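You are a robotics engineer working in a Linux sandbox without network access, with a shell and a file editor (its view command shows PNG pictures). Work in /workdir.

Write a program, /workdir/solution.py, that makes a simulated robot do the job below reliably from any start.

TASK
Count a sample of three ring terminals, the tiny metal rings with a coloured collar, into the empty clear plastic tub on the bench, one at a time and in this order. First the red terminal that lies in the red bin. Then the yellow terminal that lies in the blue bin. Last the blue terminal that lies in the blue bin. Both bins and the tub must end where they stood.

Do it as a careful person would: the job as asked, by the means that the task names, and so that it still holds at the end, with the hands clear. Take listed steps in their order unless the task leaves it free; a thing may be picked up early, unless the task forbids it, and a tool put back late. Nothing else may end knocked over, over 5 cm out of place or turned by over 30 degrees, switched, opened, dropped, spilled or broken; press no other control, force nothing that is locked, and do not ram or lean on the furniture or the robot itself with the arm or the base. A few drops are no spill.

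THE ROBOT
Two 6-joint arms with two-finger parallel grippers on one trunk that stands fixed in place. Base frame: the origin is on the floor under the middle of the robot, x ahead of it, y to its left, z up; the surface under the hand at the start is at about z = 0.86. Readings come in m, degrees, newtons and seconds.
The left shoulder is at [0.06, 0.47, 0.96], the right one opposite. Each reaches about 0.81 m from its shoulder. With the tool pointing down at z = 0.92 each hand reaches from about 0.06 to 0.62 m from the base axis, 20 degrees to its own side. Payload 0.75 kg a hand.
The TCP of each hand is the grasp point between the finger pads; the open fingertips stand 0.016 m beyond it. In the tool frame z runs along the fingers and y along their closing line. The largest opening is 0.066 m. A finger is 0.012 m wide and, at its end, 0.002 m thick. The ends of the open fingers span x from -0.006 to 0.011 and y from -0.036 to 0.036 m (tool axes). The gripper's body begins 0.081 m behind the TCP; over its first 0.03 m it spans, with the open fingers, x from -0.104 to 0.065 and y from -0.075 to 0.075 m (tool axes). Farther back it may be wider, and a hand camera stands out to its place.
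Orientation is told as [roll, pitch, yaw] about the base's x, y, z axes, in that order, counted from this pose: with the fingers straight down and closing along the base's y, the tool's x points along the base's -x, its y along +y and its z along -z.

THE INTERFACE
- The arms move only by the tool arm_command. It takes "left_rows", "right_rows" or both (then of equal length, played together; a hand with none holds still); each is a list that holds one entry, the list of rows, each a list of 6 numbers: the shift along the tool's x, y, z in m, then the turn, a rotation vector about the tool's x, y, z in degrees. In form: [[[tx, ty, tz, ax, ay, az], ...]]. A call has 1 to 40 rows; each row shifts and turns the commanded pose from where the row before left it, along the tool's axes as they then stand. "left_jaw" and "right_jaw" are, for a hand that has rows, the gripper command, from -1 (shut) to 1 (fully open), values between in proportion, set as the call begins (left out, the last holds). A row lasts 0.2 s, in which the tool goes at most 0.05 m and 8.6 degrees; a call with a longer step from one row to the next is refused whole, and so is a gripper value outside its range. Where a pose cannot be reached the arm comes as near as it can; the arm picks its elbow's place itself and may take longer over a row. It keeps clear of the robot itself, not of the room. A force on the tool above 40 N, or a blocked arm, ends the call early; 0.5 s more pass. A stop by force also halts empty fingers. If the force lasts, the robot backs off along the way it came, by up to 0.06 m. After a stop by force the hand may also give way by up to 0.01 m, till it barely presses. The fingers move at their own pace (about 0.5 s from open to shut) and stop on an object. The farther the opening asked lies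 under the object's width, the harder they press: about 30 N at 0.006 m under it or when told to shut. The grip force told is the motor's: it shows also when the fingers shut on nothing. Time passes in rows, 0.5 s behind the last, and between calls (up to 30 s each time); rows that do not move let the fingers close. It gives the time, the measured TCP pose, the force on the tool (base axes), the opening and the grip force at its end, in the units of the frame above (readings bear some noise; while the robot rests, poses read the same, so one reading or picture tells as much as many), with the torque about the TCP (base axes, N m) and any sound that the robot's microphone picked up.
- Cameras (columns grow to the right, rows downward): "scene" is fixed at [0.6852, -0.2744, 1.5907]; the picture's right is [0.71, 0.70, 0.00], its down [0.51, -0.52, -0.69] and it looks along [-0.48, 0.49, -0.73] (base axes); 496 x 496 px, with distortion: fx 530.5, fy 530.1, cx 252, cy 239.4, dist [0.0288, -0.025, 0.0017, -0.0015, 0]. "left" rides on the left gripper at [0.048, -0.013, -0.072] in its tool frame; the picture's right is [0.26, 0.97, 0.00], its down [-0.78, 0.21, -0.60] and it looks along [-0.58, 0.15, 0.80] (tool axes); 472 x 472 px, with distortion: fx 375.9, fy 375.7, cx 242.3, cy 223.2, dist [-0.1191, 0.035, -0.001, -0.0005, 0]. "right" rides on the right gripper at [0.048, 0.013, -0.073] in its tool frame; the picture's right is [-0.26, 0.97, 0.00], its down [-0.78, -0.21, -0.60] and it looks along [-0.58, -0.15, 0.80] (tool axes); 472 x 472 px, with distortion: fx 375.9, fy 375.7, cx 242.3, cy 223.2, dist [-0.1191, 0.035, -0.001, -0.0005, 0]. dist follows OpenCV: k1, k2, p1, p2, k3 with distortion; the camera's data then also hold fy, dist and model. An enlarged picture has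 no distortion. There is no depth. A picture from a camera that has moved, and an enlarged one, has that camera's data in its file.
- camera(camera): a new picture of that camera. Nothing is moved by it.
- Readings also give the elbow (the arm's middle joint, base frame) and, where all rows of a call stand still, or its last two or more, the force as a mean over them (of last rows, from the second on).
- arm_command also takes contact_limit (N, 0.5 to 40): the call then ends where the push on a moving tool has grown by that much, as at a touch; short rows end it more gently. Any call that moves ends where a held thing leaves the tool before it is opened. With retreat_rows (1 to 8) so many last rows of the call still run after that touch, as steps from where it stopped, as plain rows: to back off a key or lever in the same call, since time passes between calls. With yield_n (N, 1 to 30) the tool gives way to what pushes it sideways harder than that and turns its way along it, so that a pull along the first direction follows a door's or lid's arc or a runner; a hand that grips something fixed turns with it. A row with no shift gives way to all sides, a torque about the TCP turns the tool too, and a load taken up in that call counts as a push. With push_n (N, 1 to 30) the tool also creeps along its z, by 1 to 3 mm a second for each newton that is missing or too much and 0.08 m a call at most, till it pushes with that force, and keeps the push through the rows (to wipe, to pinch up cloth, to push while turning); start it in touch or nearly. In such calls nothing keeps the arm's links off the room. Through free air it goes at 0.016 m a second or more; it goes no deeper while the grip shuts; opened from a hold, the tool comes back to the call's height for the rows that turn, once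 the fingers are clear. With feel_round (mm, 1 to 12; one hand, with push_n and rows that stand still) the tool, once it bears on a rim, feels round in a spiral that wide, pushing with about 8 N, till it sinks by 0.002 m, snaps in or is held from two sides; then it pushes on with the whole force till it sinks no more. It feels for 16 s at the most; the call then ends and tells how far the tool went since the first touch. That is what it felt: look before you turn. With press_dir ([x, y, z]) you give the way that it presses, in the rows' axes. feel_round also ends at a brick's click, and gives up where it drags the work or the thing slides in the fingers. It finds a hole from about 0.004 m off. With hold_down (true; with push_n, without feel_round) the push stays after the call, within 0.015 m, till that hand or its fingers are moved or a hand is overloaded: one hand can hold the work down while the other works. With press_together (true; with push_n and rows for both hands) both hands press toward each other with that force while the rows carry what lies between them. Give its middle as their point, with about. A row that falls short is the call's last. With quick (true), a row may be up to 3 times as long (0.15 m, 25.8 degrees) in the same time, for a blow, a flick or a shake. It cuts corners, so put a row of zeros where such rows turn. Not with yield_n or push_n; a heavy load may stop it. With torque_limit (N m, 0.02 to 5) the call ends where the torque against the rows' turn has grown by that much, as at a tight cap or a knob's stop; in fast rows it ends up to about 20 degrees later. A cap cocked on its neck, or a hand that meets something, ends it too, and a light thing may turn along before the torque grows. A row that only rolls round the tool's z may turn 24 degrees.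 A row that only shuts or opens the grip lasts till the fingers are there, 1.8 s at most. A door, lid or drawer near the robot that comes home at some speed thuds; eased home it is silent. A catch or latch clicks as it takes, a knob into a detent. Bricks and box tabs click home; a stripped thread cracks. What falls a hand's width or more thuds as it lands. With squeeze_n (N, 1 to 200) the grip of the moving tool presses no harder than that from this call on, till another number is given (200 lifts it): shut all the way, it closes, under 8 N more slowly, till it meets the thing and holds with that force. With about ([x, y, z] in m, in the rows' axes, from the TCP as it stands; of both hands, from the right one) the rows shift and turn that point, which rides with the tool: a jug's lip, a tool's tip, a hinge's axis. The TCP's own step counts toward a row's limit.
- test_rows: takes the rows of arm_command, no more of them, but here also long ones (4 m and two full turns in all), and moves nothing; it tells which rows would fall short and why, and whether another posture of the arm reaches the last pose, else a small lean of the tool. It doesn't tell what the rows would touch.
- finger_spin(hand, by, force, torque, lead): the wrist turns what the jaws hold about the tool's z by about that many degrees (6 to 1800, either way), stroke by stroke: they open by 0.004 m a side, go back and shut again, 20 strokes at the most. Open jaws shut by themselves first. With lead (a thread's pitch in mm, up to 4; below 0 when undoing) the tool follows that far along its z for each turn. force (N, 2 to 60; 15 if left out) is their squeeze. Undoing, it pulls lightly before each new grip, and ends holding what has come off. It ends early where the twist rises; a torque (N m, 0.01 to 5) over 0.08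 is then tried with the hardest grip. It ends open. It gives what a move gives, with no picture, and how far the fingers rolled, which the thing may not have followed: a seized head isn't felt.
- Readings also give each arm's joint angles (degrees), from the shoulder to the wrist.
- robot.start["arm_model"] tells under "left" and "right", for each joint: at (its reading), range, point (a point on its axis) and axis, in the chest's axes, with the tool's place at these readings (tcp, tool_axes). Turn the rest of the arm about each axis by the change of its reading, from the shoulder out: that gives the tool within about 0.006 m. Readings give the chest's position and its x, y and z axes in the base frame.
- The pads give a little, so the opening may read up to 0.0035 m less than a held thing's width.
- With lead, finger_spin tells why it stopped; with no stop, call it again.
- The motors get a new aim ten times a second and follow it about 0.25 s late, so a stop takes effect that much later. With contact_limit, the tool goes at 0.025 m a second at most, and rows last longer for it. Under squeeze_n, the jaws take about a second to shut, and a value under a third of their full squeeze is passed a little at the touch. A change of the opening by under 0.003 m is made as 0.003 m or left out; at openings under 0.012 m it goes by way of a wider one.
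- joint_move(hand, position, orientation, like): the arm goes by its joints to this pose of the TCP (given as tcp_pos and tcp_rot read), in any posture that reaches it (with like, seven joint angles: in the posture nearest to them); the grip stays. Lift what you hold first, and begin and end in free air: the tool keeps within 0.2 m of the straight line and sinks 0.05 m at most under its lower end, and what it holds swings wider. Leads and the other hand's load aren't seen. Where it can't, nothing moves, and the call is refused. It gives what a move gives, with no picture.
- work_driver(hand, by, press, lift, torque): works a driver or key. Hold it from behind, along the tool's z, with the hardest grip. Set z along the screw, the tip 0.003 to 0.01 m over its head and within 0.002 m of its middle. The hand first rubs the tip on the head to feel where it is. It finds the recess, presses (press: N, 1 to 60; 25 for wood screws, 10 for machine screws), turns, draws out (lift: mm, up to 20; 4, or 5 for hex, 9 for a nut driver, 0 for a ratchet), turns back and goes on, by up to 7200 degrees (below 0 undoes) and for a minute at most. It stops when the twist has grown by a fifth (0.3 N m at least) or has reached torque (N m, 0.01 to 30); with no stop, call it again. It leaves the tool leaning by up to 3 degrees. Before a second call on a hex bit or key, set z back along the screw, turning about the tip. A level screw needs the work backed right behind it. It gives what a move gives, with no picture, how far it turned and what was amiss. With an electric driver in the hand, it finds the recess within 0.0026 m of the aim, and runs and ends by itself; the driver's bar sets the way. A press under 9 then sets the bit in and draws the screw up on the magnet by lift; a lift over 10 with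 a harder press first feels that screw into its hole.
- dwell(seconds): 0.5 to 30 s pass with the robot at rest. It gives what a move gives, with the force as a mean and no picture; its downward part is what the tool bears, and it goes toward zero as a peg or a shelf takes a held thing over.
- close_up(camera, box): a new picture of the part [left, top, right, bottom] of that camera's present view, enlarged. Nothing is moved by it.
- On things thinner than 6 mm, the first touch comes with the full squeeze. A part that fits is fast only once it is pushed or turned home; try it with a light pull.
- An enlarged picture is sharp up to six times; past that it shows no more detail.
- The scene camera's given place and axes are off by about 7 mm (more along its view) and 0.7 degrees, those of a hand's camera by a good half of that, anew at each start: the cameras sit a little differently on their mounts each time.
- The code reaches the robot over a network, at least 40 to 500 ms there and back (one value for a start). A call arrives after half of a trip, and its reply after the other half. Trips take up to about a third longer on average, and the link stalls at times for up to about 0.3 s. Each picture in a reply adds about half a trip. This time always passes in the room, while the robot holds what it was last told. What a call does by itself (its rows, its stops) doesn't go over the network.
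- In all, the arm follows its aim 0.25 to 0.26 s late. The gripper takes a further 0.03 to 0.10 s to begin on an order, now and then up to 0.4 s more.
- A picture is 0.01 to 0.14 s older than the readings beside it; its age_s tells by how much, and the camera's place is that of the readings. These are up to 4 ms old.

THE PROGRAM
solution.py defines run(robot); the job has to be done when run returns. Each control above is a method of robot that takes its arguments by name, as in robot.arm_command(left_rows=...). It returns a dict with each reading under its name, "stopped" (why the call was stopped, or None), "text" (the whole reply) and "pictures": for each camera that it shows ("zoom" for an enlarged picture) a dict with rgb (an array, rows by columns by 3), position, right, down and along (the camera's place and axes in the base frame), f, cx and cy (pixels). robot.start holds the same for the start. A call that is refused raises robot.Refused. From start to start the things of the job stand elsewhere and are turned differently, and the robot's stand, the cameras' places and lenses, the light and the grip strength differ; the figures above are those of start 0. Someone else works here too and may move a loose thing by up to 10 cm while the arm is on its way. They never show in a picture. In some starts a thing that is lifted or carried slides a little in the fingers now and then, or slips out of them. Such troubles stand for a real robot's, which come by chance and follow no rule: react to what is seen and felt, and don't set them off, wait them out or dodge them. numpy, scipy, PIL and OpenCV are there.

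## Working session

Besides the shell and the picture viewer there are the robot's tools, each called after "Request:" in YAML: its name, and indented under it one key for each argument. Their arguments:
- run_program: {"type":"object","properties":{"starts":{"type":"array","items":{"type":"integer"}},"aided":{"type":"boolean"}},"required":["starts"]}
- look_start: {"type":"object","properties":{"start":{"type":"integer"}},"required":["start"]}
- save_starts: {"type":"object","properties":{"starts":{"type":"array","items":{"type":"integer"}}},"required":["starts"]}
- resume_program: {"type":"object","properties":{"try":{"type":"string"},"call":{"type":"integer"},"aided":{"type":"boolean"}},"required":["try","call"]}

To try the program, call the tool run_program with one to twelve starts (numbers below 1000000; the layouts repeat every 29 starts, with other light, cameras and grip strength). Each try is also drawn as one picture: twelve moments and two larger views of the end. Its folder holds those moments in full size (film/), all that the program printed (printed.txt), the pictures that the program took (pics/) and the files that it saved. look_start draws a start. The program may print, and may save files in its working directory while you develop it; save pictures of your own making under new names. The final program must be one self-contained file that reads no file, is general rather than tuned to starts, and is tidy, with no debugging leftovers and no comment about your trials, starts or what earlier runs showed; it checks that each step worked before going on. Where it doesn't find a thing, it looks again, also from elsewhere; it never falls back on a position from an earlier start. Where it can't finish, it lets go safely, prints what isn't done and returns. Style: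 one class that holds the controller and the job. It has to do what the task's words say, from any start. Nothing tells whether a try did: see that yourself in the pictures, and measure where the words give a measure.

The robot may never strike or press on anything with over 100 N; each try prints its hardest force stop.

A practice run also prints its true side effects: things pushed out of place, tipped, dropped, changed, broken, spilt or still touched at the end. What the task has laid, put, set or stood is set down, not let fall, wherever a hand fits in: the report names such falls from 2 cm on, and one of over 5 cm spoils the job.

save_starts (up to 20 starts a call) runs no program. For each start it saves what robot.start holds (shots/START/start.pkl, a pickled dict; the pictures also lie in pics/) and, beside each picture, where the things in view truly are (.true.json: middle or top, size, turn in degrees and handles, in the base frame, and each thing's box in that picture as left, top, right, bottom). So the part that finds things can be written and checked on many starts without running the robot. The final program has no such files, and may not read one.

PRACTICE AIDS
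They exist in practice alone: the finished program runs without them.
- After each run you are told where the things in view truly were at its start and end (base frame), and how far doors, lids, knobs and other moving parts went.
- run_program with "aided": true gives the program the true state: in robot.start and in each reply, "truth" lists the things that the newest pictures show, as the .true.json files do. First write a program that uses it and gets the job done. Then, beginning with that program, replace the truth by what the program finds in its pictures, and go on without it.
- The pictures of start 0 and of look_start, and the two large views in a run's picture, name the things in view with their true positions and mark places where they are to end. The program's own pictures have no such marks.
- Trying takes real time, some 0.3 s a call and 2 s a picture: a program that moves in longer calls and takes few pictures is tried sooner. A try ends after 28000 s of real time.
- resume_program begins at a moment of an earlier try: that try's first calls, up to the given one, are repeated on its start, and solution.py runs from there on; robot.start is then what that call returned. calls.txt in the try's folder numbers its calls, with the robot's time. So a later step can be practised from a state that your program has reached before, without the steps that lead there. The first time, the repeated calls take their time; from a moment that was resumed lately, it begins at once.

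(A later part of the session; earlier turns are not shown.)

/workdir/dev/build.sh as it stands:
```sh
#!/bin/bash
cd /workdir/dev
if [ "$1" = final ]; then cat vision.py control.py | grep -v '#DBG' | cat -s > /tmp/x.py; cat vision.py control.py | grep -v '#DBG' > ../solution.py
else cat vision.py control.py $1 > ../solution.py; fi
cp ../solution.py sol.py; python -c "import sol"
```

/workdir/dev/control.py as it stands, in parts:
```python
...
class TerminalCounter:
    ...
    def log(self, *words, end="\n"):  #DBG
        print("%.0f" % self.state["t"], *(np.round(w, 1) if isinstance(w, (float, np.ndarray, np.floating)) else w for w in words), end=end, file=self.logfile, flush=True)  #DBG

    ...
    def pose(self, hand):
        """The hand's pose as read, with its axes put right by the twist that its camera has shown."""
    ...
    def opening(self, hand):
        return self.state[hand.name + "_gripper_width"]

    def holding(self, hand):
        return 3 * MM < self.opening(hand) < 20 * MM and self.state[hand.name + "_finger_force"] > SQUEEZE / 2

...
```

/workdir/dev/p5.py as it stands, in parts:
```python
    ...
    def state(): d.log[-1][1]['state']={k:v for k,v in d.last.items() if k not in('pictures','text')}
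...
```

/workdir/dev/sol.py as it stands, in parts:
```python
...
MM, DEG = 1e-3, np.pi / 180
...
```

Request:
run_program:
  starts: [20,21,22,23,24,25,26,27,28,1000]

```text
start 20: the program ran to its end; ended at 245 s after 150 calls; force stops 0; side effects: none; picture: runs/045_start20/film.png
truly, at the start (base frame, m): ring terminal middle [0.42, 0.27, 0.867], turned -90.0 degrees; weighing tub middle [0.374, 0.012, 0.89], turned -130.0 degrees; ring terminal middle [0.42, -0.19, 0.867], turned -90.0 degrees; ring terminal middle [0.42, -0.15, 0.867], turned -90.0 degrees; blue COUNT bin middle [0.42, -0.17, 0.905], turned -90.0 degrees; red REJECTS bin middle [0.42, 0.27, 0.905], turned -90.0 degrees; sleeved busbar middle [0.585, -0.185, 0.869], turned -92.0 degrees; sleeved busbar middle [0.637, -0.185, 0.869], turned -92.0 degrees
truly, at the end (base frame, m): ring terminal middle [0.349, -0.009, 0.867], turned 112.0 degrees; weighing tub middle [0.372, 0.008, 0.89], turned -129.0 degrees; ring terminal middle [0.368, 0.012, 0.867], turned 51.0 degrees; ring terminal middle [0.342, -0.026, 0.868], turned 59.0 degrees; red REJECTS bin middle [0.42, 0.27, 0.905], turned -90.0 degrees; digital scale tare button middle [0.614, -0.605, 0.879], slid to -0.0 (shut 0.0, open 0.002); test splice middle [0.577, 0.35, 0.868], turned -89.0 degrees; blue COUNT bin middle [0.418, -0.175, 0.905], turned -90.0 degrees; sponge middle [0.61, -0.36, 0.876]
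truly, parts that move: press ram slides from 0 (shut) to 38 (open) mm: -0 at the start, -0 to -0 on the way, -0 at the end; press lever turns from 0 (shut) to 70 (open) degrees: -0 at the start, -0 to -0 on the way, -0 at the end; counter reset button slides from 0 (shut) to 3 (open) mm: -0 at the start, -0 to -0 on the way, -0 at the end; oven tray slides from 0 (shut) to 165 (open) mm: 0 at the start, 0 to 0 on the way, 0 at the end; oven temperature dial turns from 0 (shut) to 240 (open) degrees: 0 at the start, 0 to 0 on the way, 0 at the end; oven switch turns from -25 (shut) to 25 (open) degrees: -25 at the start, -25 to -25 on the way, -25 at the end; printer switch turns from -25 (shut) to 25 (open) degrees: -25 at the start, -25 to -25 on the way, -25 at the end; print button slides from 0 (shut) to 3 (open) mm: -0 at the start, -0 to -0 on the way, -0 at the end
The red terminal is in the tub.
The yellow terminal is in the tub.
The blue terminal is in the tub.

start 21: the program ran to its end; ended at 250 s after 159 calls; force stops 0; side effects: none; picture: runs/045_start21/film.png
truly, at the start (base frame, m): ring terminal middle [0.421, 0.27, 0.867], turned -90.0 degrees; weighing tub middle [0.397, 0.049, 0.89], turned -105.0 degrees; ring terminal middle [0.42, -0.19, 0.867], turned -90.0 degrees; ring terminal middle [0.42, -0.15, 0.867], turned -90.0 degrees; blue COUNT bin middle [0.42, -0.17, 0.905], turned -90.0 degrees; red REJECTS bin middle [0.42, 0.27, 0.905], turned -90.0 degrees; sleeved busbar middle [0.585, -0.185, 0.869], turned -92.0 degrees; sleeved busbar middle [0.637, -0.185, 0.869], turned -92.0 degrees
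truly, at the end (base frame, m): ring terminal middle [0.403, 0.049, 0.867], turned -106.0 degrees; weighing tub middle [0.397, 0.048, 0.89], turned -105.0 degrees; ring terminal middle [0.395, 0.045, 0.867], turned 88.0 degrees; ring terminal middle [0.385, 0.061, 0.867], turned 117.0 degrees; red REJECTS bin middle [0.419, 0.271, 0.905], turned -90.0 degrees; test splice middle [0.577, 0.35, 0.868], turned -89.0 degrees; digital scale tare button middle [0.614, -0.605, 0.879], slid to -0.0 (shut 0.0, open 0.002); blue COUNT bin middle [0.42, -0.169, 0.905], turned -90.0 degrees; sponge middle [0.61, -0.36, 0.876]
truly, parts that move: press ram slides from 0 (shut) to 38 (open) mm: -0 at the start, -0 to -0 on the way, -0 at the end; digital scale tare button slides from 0 (shut) to 2 (open) mm: -0 at the start, -0 to -0 on the way, -0 at the end; press lever turns from 0 (shut) to 70 (open) degrees: -0 at the start, -0 to -0 on the way, -0 at the end; oven tray slides from 0 (shut) to 165 (open) mm: 0 at the start, 0 to 0 on the way, 0 at the end; oven temperature dial turns from 0 (shut) to 240 (open) degrees: 0 at the start, 0 to 0 on the way, 0 at the end; oven switch turns from -25 (shut) to 25 (open) degrees: -25 at the start, -25 to -25 on the way, -25 at the end; printer switch turns from -25 (shut) to 25 (open) degrees: -25 at the start, -25 to -25 on the way, -25 at the end; print button slides from 0 (shut) to 3 (open) mm: -0 at the start, -0 to -0 on the way, -0 at the end
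The red terminal is in the tub.
The yellow terminal is in the tub.
The blue terminal is in the tub.

start 22: the program ran to its end; ended at 261 s after 180 calls; force stops 0; side effects: none; picture: runs/045_start22/film.png
truly, at the start (base frame, m): ring terminal middle [0.321, 0.32, 0.867], turned -90.0 degrees; weighing tub middle [0.283, 0.065, 0.89], turned -68.0 degrees; ring terminal middle [0.32, -0.14, 0.867], turned -90.0 degrees; ring terminal middle [0.32, -0.1, 0.867], turned -90.0 degrees; blue COUNT bin middle [0.32, -0.12, 0.905], turned -90.0 degrees; red REJECTS bin middle [0.32, 0.32, 0.905], turned -90.0 degrees; sleeved busbar middle [0.485, -0.135, 0.869], turned -92.0 degrees; press lever middle [0.568, 0.394, 1.14], turned to -0.0 degrees (shut 0.0, open 70.0); sleeved busbar middle [0.537, -0.135, 0.869], turned -92.0 degrees; press ram middle [0.565, 0.43, 1.015], slid to -0.0 (shut 0.0, open 0.038); test splice middle [0.477, 0.4, 0.868], turned -89.0 degrees; sleeved busbar middle [0.589, -0.135, 0.869], turned -87.0 degrees; sponge middle [0.51, -0.31, 0.876]; oven temperature dial middle [0.675, 0.015, 0.96], turned to 0.0 degrees (shut 0.0, open 240.0)
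truly, at the end (base frame, m): ring terminal middle [0.286, 0.065, 0.867], turned -67.0 degrees; weighing tub middle [0.282, 0.063, 0.89], turned -68.0 degrees; ring terminal middle [0.297, 0.037, 0.867], turned -68.0 degrees; ring terminal middle [0.279, 0.083, 0.867], turned -68.0 degrees; red REJECTS bin middle [0.319, 0.32, 0.905], turned -90.0 degrees; press ram middle [0.565, 0.43, 1.015], slid to -0.0 (shut 0.0, open 0.038); digital scale tare button middle [0.514, -0.555, 0.879], slid to -0.0 (shut 0.0, open 0.002); press lever middle [0.568, 0.394, 1.14], turned to -0.0 degrees (shut 0.0, open 70.0); rubber stamp middle [0.52, -0.67, 0.899], turned -85.0 degrees; digital scale middle [0.6, -0.5, 0.869], turned -90.0 degrees; blue COUNT bin middle [0.319, -0.121, 0.905], turned -90.0 degrees
truly, parts that move: press lever turns from 0 (shut) to 70 (open) degrees: -0 at the start, -0 to -0 on the way, -0 at the end; press ram slides from 0 (shut) to 38 (open) mm: -0 at the start, -0 to -0 on the way, -0 at the end; oven temperature dial turns from 0 (shut) to 240 (open) degrees: 0 at the start, 0 to 0 on the way, 0 at the end; digital scale tare button slides from 0 (shut) to 2 (open) mm: -0 at the start, -0 to -0 on the way, -0 at the end; oven tray slides from 0 (shut) to 165 (open) mm: 0 at the start, 0 to 0 on the way, 0 at the end; oven switch turns from -25 (shut) to 25 (open) degrees: -25 at the start, -25 to -25 on the way, -25 at the end; printer switch turns from -25 (shut) to 25 (open) degrees: -25 at the start, -25 to -25 on the way, -25 at the end; print button slides from 0 (shut) to 3 (open) mm: -0 at the start, -0 to -0 on the way, -0 at the end
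The red terminal is in the tub.
The yellow terminal is in the tub.
The blue terminal is in the tub.

start 23: the program ran to its end; ended at 269 s after 162 calls; force stops 0; side effects: none; picture: runs/045_start23/film.png
truly, at the start (base frame, m): ring terminal middle [0.37, 0.27, 0.867], turned -90.0 degrees; weighing tub middle [0.323, 0.128, 0.89], turned 174.0 degrees; ring terminal middle [0.37, -0.19, 0.867], turned -90.0 degrees; ring terminal middle [0.37, -0.15, 0.867], turned -90.0 degrees; red REJECTS bin middle [0.37, 0.27, 0.905], turned -90.0 degrees; blue COUNT bin middle [0.37, -0.17, 0.905], turned -90.0 degrees; press lever middle [0.618, 0.344, 1.14], turned to -0.0 degrees (shut 0.0, open 70.0); sleeved busbar middle [0.535, -0.185, 0.869], turned -92.0 degrees; test splice middle [0.527, 0.35, 0.868], turned -89.0 degrees; press ram middle [0.615, 0.38, 1.015], slid to -0.0 (shut 0.0, open 0.038); sleeved busbar middle [0.587, -0.185, 0.869], turned -92.0 degrees; sleeved busbar middle [0.639, -0.185, 0.869], turned -87.0 degrees
truly, at the end (base frame, m): ring terminal middle [0.32, 0.132, 0.867], turned -5.0 degrees; weighing tub middle [0.321, 0.125, 0.89], turned 176.0 degrees; ring terminal middle [0.3, 0.135, 0.867], turned -6.0 degrees; ring terminal middle [0.339, 0.136, 0.867], turned -165.0 degrees; red REJECTS bin middle [0.369, 0.27, 0.905], turned -90.0 degrees; test splice middle [0.527, 0.5, 0.868], turned -94.0 degrees; counter reset button middle [0.559, 0.645, 0.897], slid to -0.0 (shut 0.0, open 0.003); test splice middle [0.527, 0.35, 0.868], turned -89.0 degrees; digital scale tare button middle [0.564, -0.605, 0.879], slid to -0.0 (shut 0.0, open 0.002); sponge middle [0.56, -0.36, 0.876]; blue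 COUNT bin middle [0.369, -0.171, 0.905], turned -90.0 degrees; rubber stamp middle [0.57, -0.72, 0.899], turned -85.0 degrees
truly, parts that move: press lever turns from 0 (shut) to 70 (open) degrees: -0 at the start, -0 to -0 on the way, -0 at the end; press ram slides from 0 (shut) to 38 (open) mm: -0 at the start, -0 to -0 on the way, -0 at the end; counter reset button slides from 0 (shut) to 3 (open) mm: -0 at the start, -0 to -0 on the way, -0 at the end; oven temperature dial turns from 0 (shut) to 240 (open) degrees: 0 at the start, 0 to 0 on the way, 0 at the end; oven tray slides from 0 (shut) to 165 (open) mm: 0 at the start, 0 to 0 on the way, 0 at the end; oven switch turns from -25 (shut) to 25 (open) degrees: -25 at the start, -25 to -25 on the way, -25 at the end; printer switch turns from -25 (shut) to 25 (open) degrees: -25 at the start, -25 to -25 on the way, -25 at the end; digital scale tare button slides from 0 (shut) to 2 (open) mm: -0 at the start, -0 to -0 on the way, -0 at the end
The red terminal is in the tub.
The yellow terminal is in the tub.
The blue terminal is in the tub.

start 24: the program ran to its end; ended at 361 s after 182 calls; force stops 0; side effects: none; picture: runs/045_start24/film.png
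truly, at the start (base frame, m): ring terminal middle [0.321, 0.27, 0.867], turned -90.0 degrees; weighing tub middle [0.297, 0.061, 0.89], turned -41.0 degrees; ring terminal middle [0.32, -0.19, 0.867], turned -90.0 degrees; ring terminal middle [0.32, -0.15, 0.867], turned -90.0 degrees; blue COUNT bin middle [0.32, -0.17, 0.905], turned -90.0 degrees; red REJECTS bin middle [0.32, 0.27, 0.905], turned -90.0 degrees; sleeved busbar middle [0.485, -0.185, 0.869], turned -92.0 degrees; sleeved busbar middle [0.537, -0.185, 0.869], turned -92.0 degrees; press lever middle [0.568, 0.344, 1.14], turned to -0.0 degrees (shut 0.0, open 70.0); sleeved busbar middle [0.589, -0.185, 0.869], turned -87.0 degrees; test splice middle [0.477, 0.35, 0.868], turned -89.0 degrees; press ram middle [0.565, 0.38, 1.015], slid to -0.0 (shut 0.0, open 0.038); sponge middle [0.51, -0.36, 0.876]; oven temperature dial middle [0.675, -0.035, 0.96], turned to 0.0 degrees (shut 0.0, open 240.0)
truly, at the end (base frame, m): ring terminal middle [0.297, 0.057, 0.867], turned 136.0 degrees; weighing tub middle [0.297, 0.061, 0.89], turned -41.0 degrees; ring terminal middle [0.325, 0.049, 0.867], turned -40.0 degrees; ring terminal middle [0.283, 0.078, 0.867], turned 145.0 degrees; test splice middle [0.477, 0.5, 0.868], turned -94.0 degrees; red REJECTS bin middle [0.319, 0.27, 0.905], turned -90.0 degrees; counter reset button middle [0.509, 0.645, 0.897], slid to -0.0 (shut 0.0, open 0.003); press ram middle [0.565, 0.38, 1.015], slid to -0.0 (shut 0.0, open 0.038); digital scale tare button middle [0.514, -0.605, 0.879], slid to -0.0 (shut 0.0, open 0.002); test splice middle [0.477, 0.35, 0.868], turned -89.0 degrees; press lever middle [0.568, 0.344, 1.14], turned to -0.0 degrees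 (shut 0.0, open 70.0); sponge middle [0.51, -0.36, 0.876]; rubber stamp middle [0.52, -0.72, 0.899], turned -85.0 degrees; blue COUNT bin middle [0.319, -0.171, 0.905], turned -90.0 degrees; digital scale middle [0.6, -0.55, 0.869], turned -90.0 degrees
truly, parts that move: press lever turns from 0 (shut) to 70 (open) degrees: -0 at the start, -0 to -0 on the way, -0 at the end; press ram slides from 0 (shut) to 38 (open) mm: -0 at the start, -0 to -0 on the way, -0 at the end; oven temperature dial turns from 0 (shut) to 240 (open) degrees: 0 at the start, 0 to 0 on the way, 0 at the end; counter reset button slides from 0 (shut) to 3 (open) mm: -0 at the start, -0 to -0 on the way, -0 at the end; digital scale tare button slides from 0 (shut) to 2 (open) mm: -0 at the start, -0 to -0 on the way, -0 at the end; oven tray slides from 0 (shut) to 165 (open) mm: 0 at the start, 0 to 0 on the way, 0 at the end; oven switch turns from -25 (shut) to 25 (open) degrees: -25 at the start, -25 to -25 on the way, -25 at the end
The red terminal is in the tub.
The yellow terminal is in the tub.
The blue terminal is in the tub.

start 25: the program ran to its end; ended at 303 s after 169 calls; force stops 0; side effects: none; picture: runs/045_start25/film.png
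truly, at the start (base frame, m): ring terminal middle [0.321, 0.32, 0.867], turned -90.0 degrees; weighing tub middle [0.266, 0.077, 0.89], turned 123.0 degrees; ring terminal middle [0.32, -0.14, 0.867], turned -90.0 degrees; ring terminal middle [0.32, -0.1, 0.867], turned -90.0 degrees; blue COUNT bin middle [0.32, -0.12, 0.905], turned -90.0 degrees; red REJECTS bin middle [0.32, 0.32, 0.905], turned -90.0 degrees; sleeved busbar middle [0.485, -0.135, 0.869], turned -92.0 degrees; sleeved busbar middle [0.537, -0.135, 0.869], turned -92.0 degrees; sleeved busbar middle [0.589, -0.135, 0.869], turned -87.0 degrees; press lever middle [0.568, 0.394, 1.14], turned to -0.0 degrees (shut 0.0, open 70.0); sponge middle [0.51, -0.31, 0.876]; oven temperature dial middle [0.675, 0.015, 0.96], turned to 0.0 degrees (shut 0.0, open 240.0); test splice middle [0.477, 0.4, 0.868], turned -89.0 degrees; oven switch middle [0.679, -0.012, 0.902], turned to -25.0 degrees (shut -25.0, open 25.0)
truly, at the end (base frame, m): ring terminal middle [0.268, 0.076, 0.867], turned -54.0 degrees; weighing tub middle [0.266, 0.077, 0.89], turned 123.0 degrees; ring terminal middle [0.281, 0.095, 0.868], turned 18.0 degrees; ring terminal middle [0.291, 0.055, 0.867], turned -57.0 degrees; red REJECTS bin middle [0.321, 0.322, 0.905], turned -90.0 degrees; test splice middle [0.477, 0.4, 0.868], turned -89.0 degrees; digital scale tare button middle [0.514, -0.555, 0.879], slid to -0.0 (shut 0.0, open 0.002); rubber stamp middle [0.52, -0.67, 0.899], turned -85.0 degrees; digital scale middle [0.6, -0.5, 0.869], turned -90.0 degrees; blue COUNT bin middle [0.32, -0.12, 0.905], turned -90.0 degrees
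truly, parts that move: press lever turns from 0 (shut) to 70 (open) degrees: -0 at the start, -0 to -0 on the way, -0 at the end; oven temperature dial turns from 0 (shut) to 240 (open) degrees: 0 at the start, 0 to 0 on the way, 0 at the end; oven switch turns from -25 (shut) to 25 (open) degrees: -25 at the start, -25 to -25 on the way, -25 at the end; press ram slides from 0 (shut) to 38 (open) mm: -0 at the start, -0 to -0 on the way, -0 at the end; counter reset button slides from 0 (shut) to 3 (open) mm: -0 at the start, -0 to -0 on the way, -0 at the end; oven tray slides from 0 (shut) to 165 (open) mm: 0 at the start, 0 to 0 on the way, 0 at the end; printer switch turns from -25 (shut) to 25 (open) degrees: -25 at the start, -25 to -25 on the way, -25 at the end; print button slides from 0 (shut) to 3 (open) mm: -0 at the start, -0 to -0 on the way, -0 at the end
The red terminal is in the tub.
The yellow terminal is in the tub.
The blue terminal is in the tub.

start 26: the program ran to its end; ended at 297 s after 182 calls; force stops 0; side effects: none; picture: runs/045_start26/film.png
truly, at the start (base frame, m): ring terminal middle [0.32, 0.22, 0.867], turned -90.0 degrees; weighing tub middle [0.299, 0.069, 0.89], turned -178.0 degrees; ring terminal middle [0.32, -0.24, 0.867], turned -90.0 degrees; ring terminal middle [0.32, -0.2, 0.867], turned -90.0 degrees; blue COUNT bin middle [0.32, -0.22, 0.905], turned -90.0 degrees; red REJECTS bin middle [0.32, 0.22, 0.905], turned -90.0 degrees; sleeved busbar middle [0.485, -0.235, 0.869], turned -92.0 degrees; sleeved busbar middle [0.537, -0.235, 0.869], turned -92.0 degrees; press lever middle [0.568, 0.294, 1.14], turned to -0.0 degrees (shut 0.0, open 70.0); test splice middle [0.477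, 0.3, 0.868], turned -89.0 degrees; sleeved busbar middle [0.589, -0.235, 0.869], turned -87.0 degrees; press ram middle [0.565, 0.33, 1.015], slid to -0.0 (shut 0.0, open 0.038); sponge middle [0.51, -0.41, 0.876]; oven temperature dial middle [0.675, -0.085, 0.96], turned to 0.0 degrees (shut 0.0, open 240.0); oven switch middle [0.679, -0.112, 0.902], turned to -25.0 degrees (shut -25.0, open 25.0)
truly, at the end (base frame, m): ring terminal middle [0.273, 0.061, 0.867], turned -179.0 degrees; weighing tub middle [0.298, 0.068, 0.89], turned -177.0 degrees; ring terminal middle [0.298, 0.077, 0.867], turned 2.0 degrees; ring terminal middle [0.318, 0.07, 0.867], turned -178.0 degrees; test splice middle [0.477, 0.45, 0.868], turned -94.0 degrees; sponge middle [0.51, -0.41, 0.876]; blue COUNT bin middle [0.319, -0.221, 0.905], turned -90.0 degrees; digital scale tare button middle [0.514, -0.655, 0.879], slid to -0.0 (shut 0.0, open 0.002); red REJECTS bin middle [0.319, 0.221, 0.905], turned -90.0 degrees; test splice middle [0.477, 0.3, 0.868], turned -89.0 degrees; digital scale middle [0.6, -0.6, 0.869], turned -90.0 degrees; sleeved busbar middle [0.485, -0.235, 0.869], turned -92.0 degrees; rubber stamp middle [0.52, -0.77, 0.899], turned -85.0 degrees; sleeved busbar middle [0.537, -0.235, 0.869], turned -92.0 degrees
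truly, parts that move: press lever turns from 0 (shut) to 70 (open) degrees: -0 at the start, -0 to -0 on the way, -0 at the end; press ram slides from 0 (shut) to 38 (open) mm: -0 at the start, -0 to -0 on the way, -0 at the end; oven temperature dial turns from 0 (shut) to 240 (open) degrees: 0 at the start, 0 to 0 on the way, 0 at the end; oven switch turns from -25 (shut) to 25 (open) degrees: -25 at the start, -25 to -25 on the way, -25 at the end; oven tray slides from 0 (shut) to 165 (open) mm: 0 at the start, 0 to 0 on the way, 0 at the end; digital scale tare button slides from 0 (shut) to 2 (open) mm: -0 at the start, -0 to -0 on the way, -0 at the end; printer switch turns from -25 (shut) to 25 (open) degrees: -25 at the start, -25 to -25 on the way, -25 at the end; print button slides from 0 (shut) to 3 (open) mm: -0 at the start, -0 to -0 on the way, -0 at the end
The red terminal is in the tub.
The yellow terminal is in the tub.
The blue terminal is in the tub.

start 27: the program ran to its end; ended at 290 s after 174 calls; force stops 0; side effects: none; picture: runs/045_start27/film.png
truly, at the start (base frame, m): ring terminal middle [0.371, 0.27, 0.867], turned -90.0 degrees; weighing tub middle [0.327, 0.082, 0.89], turned -81.0 degrees; ring terminal middle [0.37, -0.19, 0.867], turned -90.0 degrees; ring terminal middle [0.37, -0.15, 0.867], turned -90.0 degrees; red REJECTS bin middle [0.37, 0.27, 0.905], turned -90.0 degrees; blue COUNT bin middle [0.37, -0.17, 0.905], turned -90.0 degrees; press lever middle [0.618, 0.344, 1.14], turned to -0.0 degrees (shut 0.0, open 70.0); sleeved busbar middle [0.535, -0.185, 0.869], turned -92.0 degrees; test splice middle [0.527, 0.35, 0.868], turned -89.0 degrees; press ram middle [0.615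, 0.38, 1.015], slid to -0.0 (shut 0.0, open 0.038); sleeved busbar middle [0.587, -0.185, 0.869], turned -92.0 degrees; sponge middle [0.56, -0.36, 0.876]; sleeved busbar middle [0.639, -0.185, 0.869], turned -87.0 degrees
truly, at the end (base frame, m): ring terminal middle [0.33, 0.083, 0.867], turned -81.0 degrees; weighing tub middle [0.327, 0.08, 0.89], turned -81.0 degrees; ring terminal middle [0.337, 0.063, 0.867], turned -91.0 degrees; ring terminal middle [0.326, 0.099, 0.867], turned -80.0 degrees; red REJECTS bin middle [0.369, 0.27, 0.905], turned -90.0 degrees; digital scale tare button middle [0.564, -0.605, 0.879], slid to -0.0 (shut 0.0, open 0.002); test splice middle [0.527, 0.35, 0.868], turned -89.0 degrees; press ram middle [0.615, 0.38, 1.015], slid to -0.0 (shut 0.0, open 0.038); sponge middle [0.56, -0.36, 0.876]; blue COUNT bin middle [0.37, -0.17, 0.905], turned -90.0 degrees; rubber stamp middle [0.57, -0.72, 0.899], turned -85.0 degrees
truly, parts that move: press lever turns from 0 (shut) to 70 (open) degrees: -0 at the start, -0 to -0 on the way, -0 at the end; press ram slides from 0 (shut) to 38 (open) mm: -0 at the start, -0 to -0 on the way, -0 at the end; oven temperature dial turns from 0 (shut) to 240 (open) degrees: 0 at the start, 0 to 0 on the way, 0 at the end; counter reset button slides from 0 (shut) to 3 (open) mm: -0 at the start, -0 to -0 on the way, -0 at the end; oven tray slides from 0 (shut) to 165 (open) mm: 0 at the start, 0 to 0 on the way, 0 at the end; oven switch turns from -25 (shut) to 25 (open) degrees: -25 at the start, -25 to -25 on the way, -25 at the end; printer switch turns from -25 (shut) to 25 (open) degrees: -25 at the start, -25 to -25 on the way, -25 at the end; print button slides from 0 (shut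) to 3 (open) mm: -0 at the start, -0 to -0 on the way, -0 at the end
The red terminal is in the tub.
The yellow terminal is in the tub.
The blue terminal is in the tub.

start 28: the program ran to its end; ended at 258 s after 150 calls; force stops 0; side effects: none; picture: runs/045_start28/film.png
truly, at the start (base frame, m): ring terminal middle [0.321, 0.22, 0.867], turned -90.0 degrees; weighing tub middle [0.296, -0.027, 0.89], turned -126.0 degrees; ring terminal middle [0.32, -0.24, 0.867], turned -90.0 degrees; ring terminal middle [0.32, -0.2, 0.867], turned -90.0 degrees; blue COUNT bin middle [0.32, -0.22, 0.905], turned -90.0 degrees; red REJECTS bin middle [0.32, 0.22, 0.905], turned -90.0 degrees; sleeved busbar middle [0.485, -0.235, 0.869], turned -92.0 degrees; sleeved busbar middle [0.537, -0.235, 0.869], turned -92.0 degrees; press lever middle [0.568, 0.294, 1.14], turned to -0.0 degrees (shut 0.0, open 70.0); sleeved busbar middle [0.589, -0.235, 0.869], turned -87.0 degrees; test splice middle [0.477, 0.3, 0.868], turned -89.0 degrees; sponge middle [0.51, -0.41, 0.876]; oven temperature dial middle [0.675, -0.085, 0.96], turned to 0.0 degrees (shut 0.0, open 240.0)
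truly, at the end (base frame, m): ring terminal middle [0.276, -0.024, 0.867], turned 16.0 degrees; weighing tub middle [0.296, -0.028, 0.89], turned -126.0 degrees; ring terminal middle [0.299, -0.018, 0.867], turned 53.0 degrees; ring terminal middle [0.276, -0.049, 0.867], turned 52.0 degrees; sponge middle [0.51, -0.41, 0.876]; red REJECTS bin middle [0.319, 0.222, 0.905], turned -90.0 degrees; blue COUNT bin middle [0.32, -0.221, 0.905], turned -90.0 degrees; digital scale tare button middle [0.514, -0.655, 0.879], slid to -0.0 (shut 0.0, open 0.002); test splice middle [0.477, 0.3, 0.868], turned -89.0 degrees; press lever middle [0.568, 0.294, 1.14], turned to -0.0 degrees (shut 0.0, open 70.0); digital scale middle [0.6, -0.6, 0.869], turned -90.0 degrees; sleeved busbar middle [0.485, -0.235, 0.869], turned -92.0 degrees; rubber stamp middle [0.52, -0.77, 0.899], turned -85.0 degrees; sleeved busbar middle [0.537, -0.235, 0.869], turned -92.0 degrees
truly, parts that move: press lever turns from 0 (shut) to 70 (open) degrees: -0 at the start, -0 to -0 on the way, -0 at the end; oven temperature dial turns from 0 (shut) to 240 (open) degrees: 0 at the start, 0 to 0 on the way, 0 at the end; press ram slides from 0 (shut) to 38 (open) mm: -0 at the start, -0 to -0 on the way, -0 at the end; oven tray slides from 0 (shut) to 165 (open) mm: 0 at the start, 0 to 0 on the way, 0 at the end; counter reset button slides from 0 (shut) to 3 (open) mm: -0 at the start, -0 to -0 on the way, -0 at the end; oven switch turns from -25 (shut) to 25 (open) degrees: -25 at the start, -25 to -25 on the way, -25 at the end; printer switch turns from -25 (shut) to 25 (open) degrees: -25 at the start, -25 to -25 on the way, -25 at the end; print button slides from 0 (shut) to 3 (open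) mm: -0 at the start, -0 to -0 on the way, -0 at the end
The red terminal is in the tub.
The yellow terminal is in the tub.
The blue terminal is in the tub.

start 1000: the program ran to its end; ended at 450 s after 261 calls; force stops 0; side effects: none; picture: runs/045_start1000/film.png
truly, at the start (base frame, m): ring terminal middle [0.371, 0.32, 0.867], turned -90.0 degrees; weighing tub middle [0.315, 0.042, 0.89], turned -23.0 degrees; ring terminal middle [0.37, -0.14, 0.867], turned -90.0 degrees; ring terminal middle [0.37, -0.1, 0.867], turned -90.0 degrees; blue COUNT bin middle [0.37, -0.12, 0.905], turned -90.0 degrees; red REJECTS bin middle [0.37, 0.32, 0.905], turned -90.0 degrees; sleeved busbar middle [0.535, -0.135, 0.869], turned -92.0 degrees; press lever middle [0.618, 0.394, 1.14], turned to -0.0 degrees (shut 0.0, open 70.0); sleeved busbar middle [0.587, -0.135, 0.869], turned -92.0 degrees; test splice middle [0.527, 0.4, 0.868], turned -89.0 degrees; press ram middle [0.615, 0.43, 1.015], slid to -0.0 (shut 0.0, open 0.038); sponge middle [0.56, -0.31, 0.876]; sleeved busbar middle [0.639, -0.135, 0.869], turned -87.0 degrees
truly, at the end (base frame, m): ring terminal middle [0.311, 0.04, 0.867], turned 158.0 degrees; weighing tub middle [0.314, 0.041, 0.89], turned -22.0 degrees; ring terminal middle [0.287, 0.055, 0.867], turned -22.0 degrees; ring terminal middle [0.33, 0.029, 0.867], turned 159.0 degrees; red REJECTS bin middle [0.37, 0.32, 0.905], turned -90.0 degrees; test splice middle [0.527, 0.4, 0.868], turned -89.0 degrees; digital scale tare button middle [0.564, -0.555, 0.879], slid to -0.0 (shut 0.0, open 0.002); press lever middle [0.618, 0.394, 1.14], turned to -0.0 degrees (shut 0.0, open 70.0); rubber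 stamp middle [0.57, -0.67, 0.899], turned -85.0 degrees; sponge middle [0.56, -0.31, 0.876]
truly, parts that move: press lever turns from 0 (shut) to 70 (open) degrees: -0 at the start, -0 to -0 on the way, -0 at the end; press ram slides from 0 (shut) to 38 (open) mm: -0 at the start, -0 to -0 on the way, -0 at the end; digital scale tare button slides from 0 (shut) to 2 (open) mm: -0 at the start, -0 to -0 on the way, -0 at the end; counter reset button slides from 0 (shut) to 3 (open) mm: -0 at the start, -0 to -0 on the way, -0 at the end; oven tray slides from 0 (shut) to 165 (open) mm: 0 at the start, 0 to 0 on the way, 0 at the end; oven temperature dial turns from 0 (shut) to 240 (open) degrees: 0 at the start, 0 to 0 on the way, 0 at the end; oven switch turns from -25 (shut) to 25 (open) degrees: -25 at the start, -25 to -25 on the way, -25 at the end; printer switch turns from -25 (shut) to 25 (open) degrees: -25 at the start, -25 to -25 on the way, -25 at the end
The red terminal is in the tub.
The yellow terminal is in the tub.
The blue terminal is in the tub.
```

```bash
cd /workdir; head -c 600 runs/045_start20/calls.txt; echo; ls runs/045_start20; for s in 20 21 22 23 24 25 26 27 28 1000; do echo "== $s: $(grep -ci 'left the tool\|stopp' runs/045_start$s/calls.txt)"; grep -i 'left the tool\|stopp' runs/045_start$s/calls.txt | cut -c1-200; done; grep -c "left the tool" runs/044_start*/log.txt runs/036_start*/log.txt | tr '\n' ' '
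```

```text
1 4.0 s arm_command
2 8.1 s arm_command
3 8.2 s camera
4 12.3 s arm_command
5 12.5 s camera
6 17.0 s arm_command
7 19.9 s arm_command
8 20.0 s camera
9 24.3 s arm_command
10 24.4 s camera
11 27.8 s arm_command
12 27.9 s camera
13 37.0 s arm_command
14 41.1 s arm_command
15 41.9 s arm_command
16 42.0 s camera
17 44.2 s arm_command
18 44.4 s camera
19 46.3 s arm_command
20 46.4 s camera
21 48.1 s arm_command
22 48.9 s arm_command
23 49.8 s arm_command
24 50.7 s arm_command
25 51.5 s arm_command
26 52.4 s arm_command
27 53.2 s arm_command
28 54.1 s arm_command
29 56.1 s arm_command
30 57.8 s arm_
calls.txt
film
film.png
pics
printed.txt
solution.py
== 20: 0
== 21: 0
== 22: 0
== 23: 0
== 24: 0
== 25: 0
== 26: 0
== 27: 0
== 28: 0
== 1000: 0
runs/044_start100/log.txt:0 runs/044_start101/log.txt:0 runs/044_start102/log.txt:0 runs/044_start103/log.txt:1 runs/044_start104/log.txt:0 runs/044_start105/log.txt:0 runs/044_start106/log.txt:0 runs/044_start96/log.txt:0 runs/044_start97/log.txt:0 runs/044_start98/log.txt:0 runs/044_start99/log.txt:1 runs/036_start87/log.txt:0 runs/036_start88/log.txt:0 runs/036_start89/log.txt:0 runs/036_start90/log.txt:0 runs/036_start91/log.txt:0 runs/036_start92/log.txt:0 runs/036_start93/log.txt:2 runs/036_start94/log.txt:0 runs/036_start95/log.txt:0 runs/036_start96/log.txt:1 
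```

View /workdir/runs/045_start20/film.png

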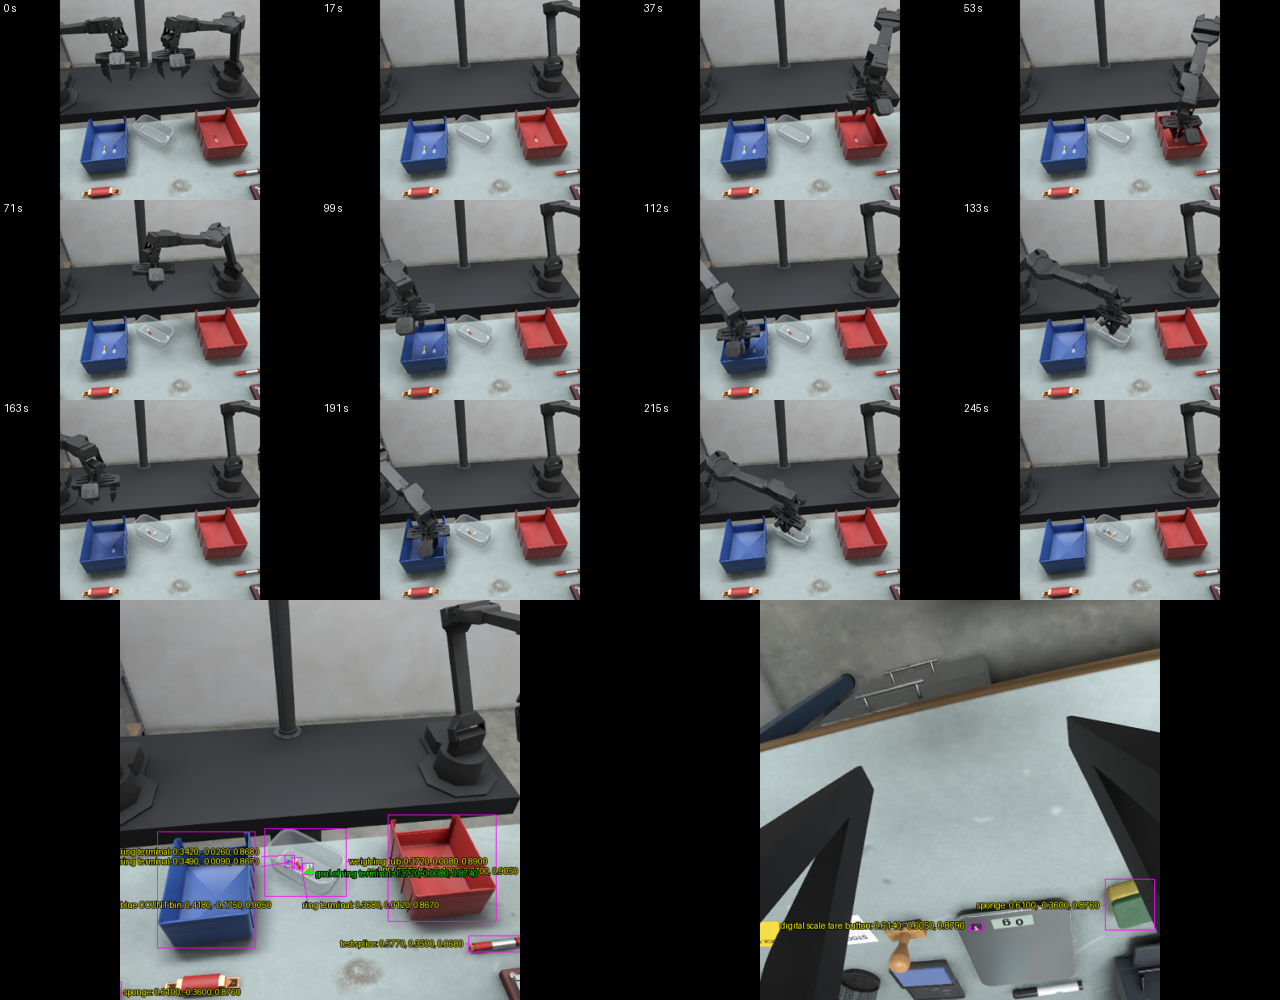

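```bash
cd /workdir; cat > dev/pat.py <<'E'
import sys
for run in sys.argv[1:]:
    o=[];n=0
    for l in open(f'/workdir/runs/{run}/calls.txt'):
        w=l.split()
        if w[3]=='camera': o.append('%d@%.0f'%(n,float(w[1])) if n>5 else str(n)); n=0
        else: n+=1
    print(run,' '.join(o))
E
python dev/pat.py 044_start104 045_start{20,21,22,23,24,25,26,27,28,1000}; ls runs/045_start20/pics | grep png | tr '\n' ' '
```

```text
044_start104 2 1 2 1 1 3 1 1 17@65 21@91 2 3 1 1 17@145 23@172 1 3 1 1 17@220 22@247
045_start20 2 1 2 1 1 3 1 1 16@66 4 2 3 1 1 18@128 22@152 1 4 1 1 17@205 24@232
045_start21 2 1 2 1 1 3 1 1 18@64 24@87 2 3 1 1 19@142 22@164 1 4 1 1 19@212 2 1 3
045_start22 2 1 1 1 1 2 1 1 1 3 1 1 17@77 22@100 2 3 1 1 18@154 23@178 1 4 1 1 18@224 24@250
045_start23 2 1 2 1 1 3 1 1 18@70 23@98 2 3 1 1 17@156 17@179 1 3 1 1 18@231 21@257
045_start24 2 1 2 1 1 3 1 1 18@85 23@118 2 3 1 4 4 1 1 18@214 22@246 1 3 1 1 17@306 23@346
045_start25 2 1 2 1 1 3 1 1 5 3 1 1 21@114 20@140 2 3 1 1 17@198 6@209 1 4 1 1 17@260 25@291
045_start26 2 1 2 1 1 3 1 1 18@68 25@96 2 3 1 1 6@137 3 1 1 17@178 19@200 1 3 1 1 18@255 21@286
045_start27 2 1 2 1 1 3 1 1 19@72 23@99 2 3 1 1 17@160 23@194 1 4 1 1 18@247 24@278
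045_start28 2 1 2 2 2 3 1 1 17@78 4 3 3 1 1 18@141 22@165 1 3 1 1 17@219 21@244
045_start1000 2 1 2 1 1 3 1 1 18@67 22@89 2 3 1 1 19@139 22@162 1 4 2 1 6@198 4 1 2 27@255 1 1 2 1 2 2 2 1 1 1 2 3 1 1 29@419 21@441
000_left.png 000_right.png 000_scene.png 004_scene.png 006_right.png 010_left.png 013_left.png 015_left.png 020_left.png 023_left.png 025_left.png 046_left.png 052_left.png 056_right.png 062_right.png 064_right.png 066_right.png 089_right.png 115_right.png 118_right.png 124_right.png 126_right.png 129_right.png 149_right.png 176_right.png 
```

```bash
cd /workdir/dev; cat > p22.py <<'E'


class Probe(TerminalCounter):
    def send(self, hand, rows, opening=None):
        was = self.holding(hand)
        ok = super().send(hand, rows, opening)
        if was and opening is None:
            self.trace = getattr(self, "trace", [])[-7:] + ["%.0fs z%.0f w%.1f f%.1f" % (self.state["t"], self.pose(hand)[2] / MM, self.opening(hand) / MM, self.state[hand.name + "_finger_force"])]
            if not self.holding(hand):
                self.log("SLIP", len(rows), "rows", " | ".join(self.trace), self.state["stopped"])
        return ok


def run(robot):
    Probe(robot).run()
E
./build.sh p22.py
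```

```text
(no output)
```

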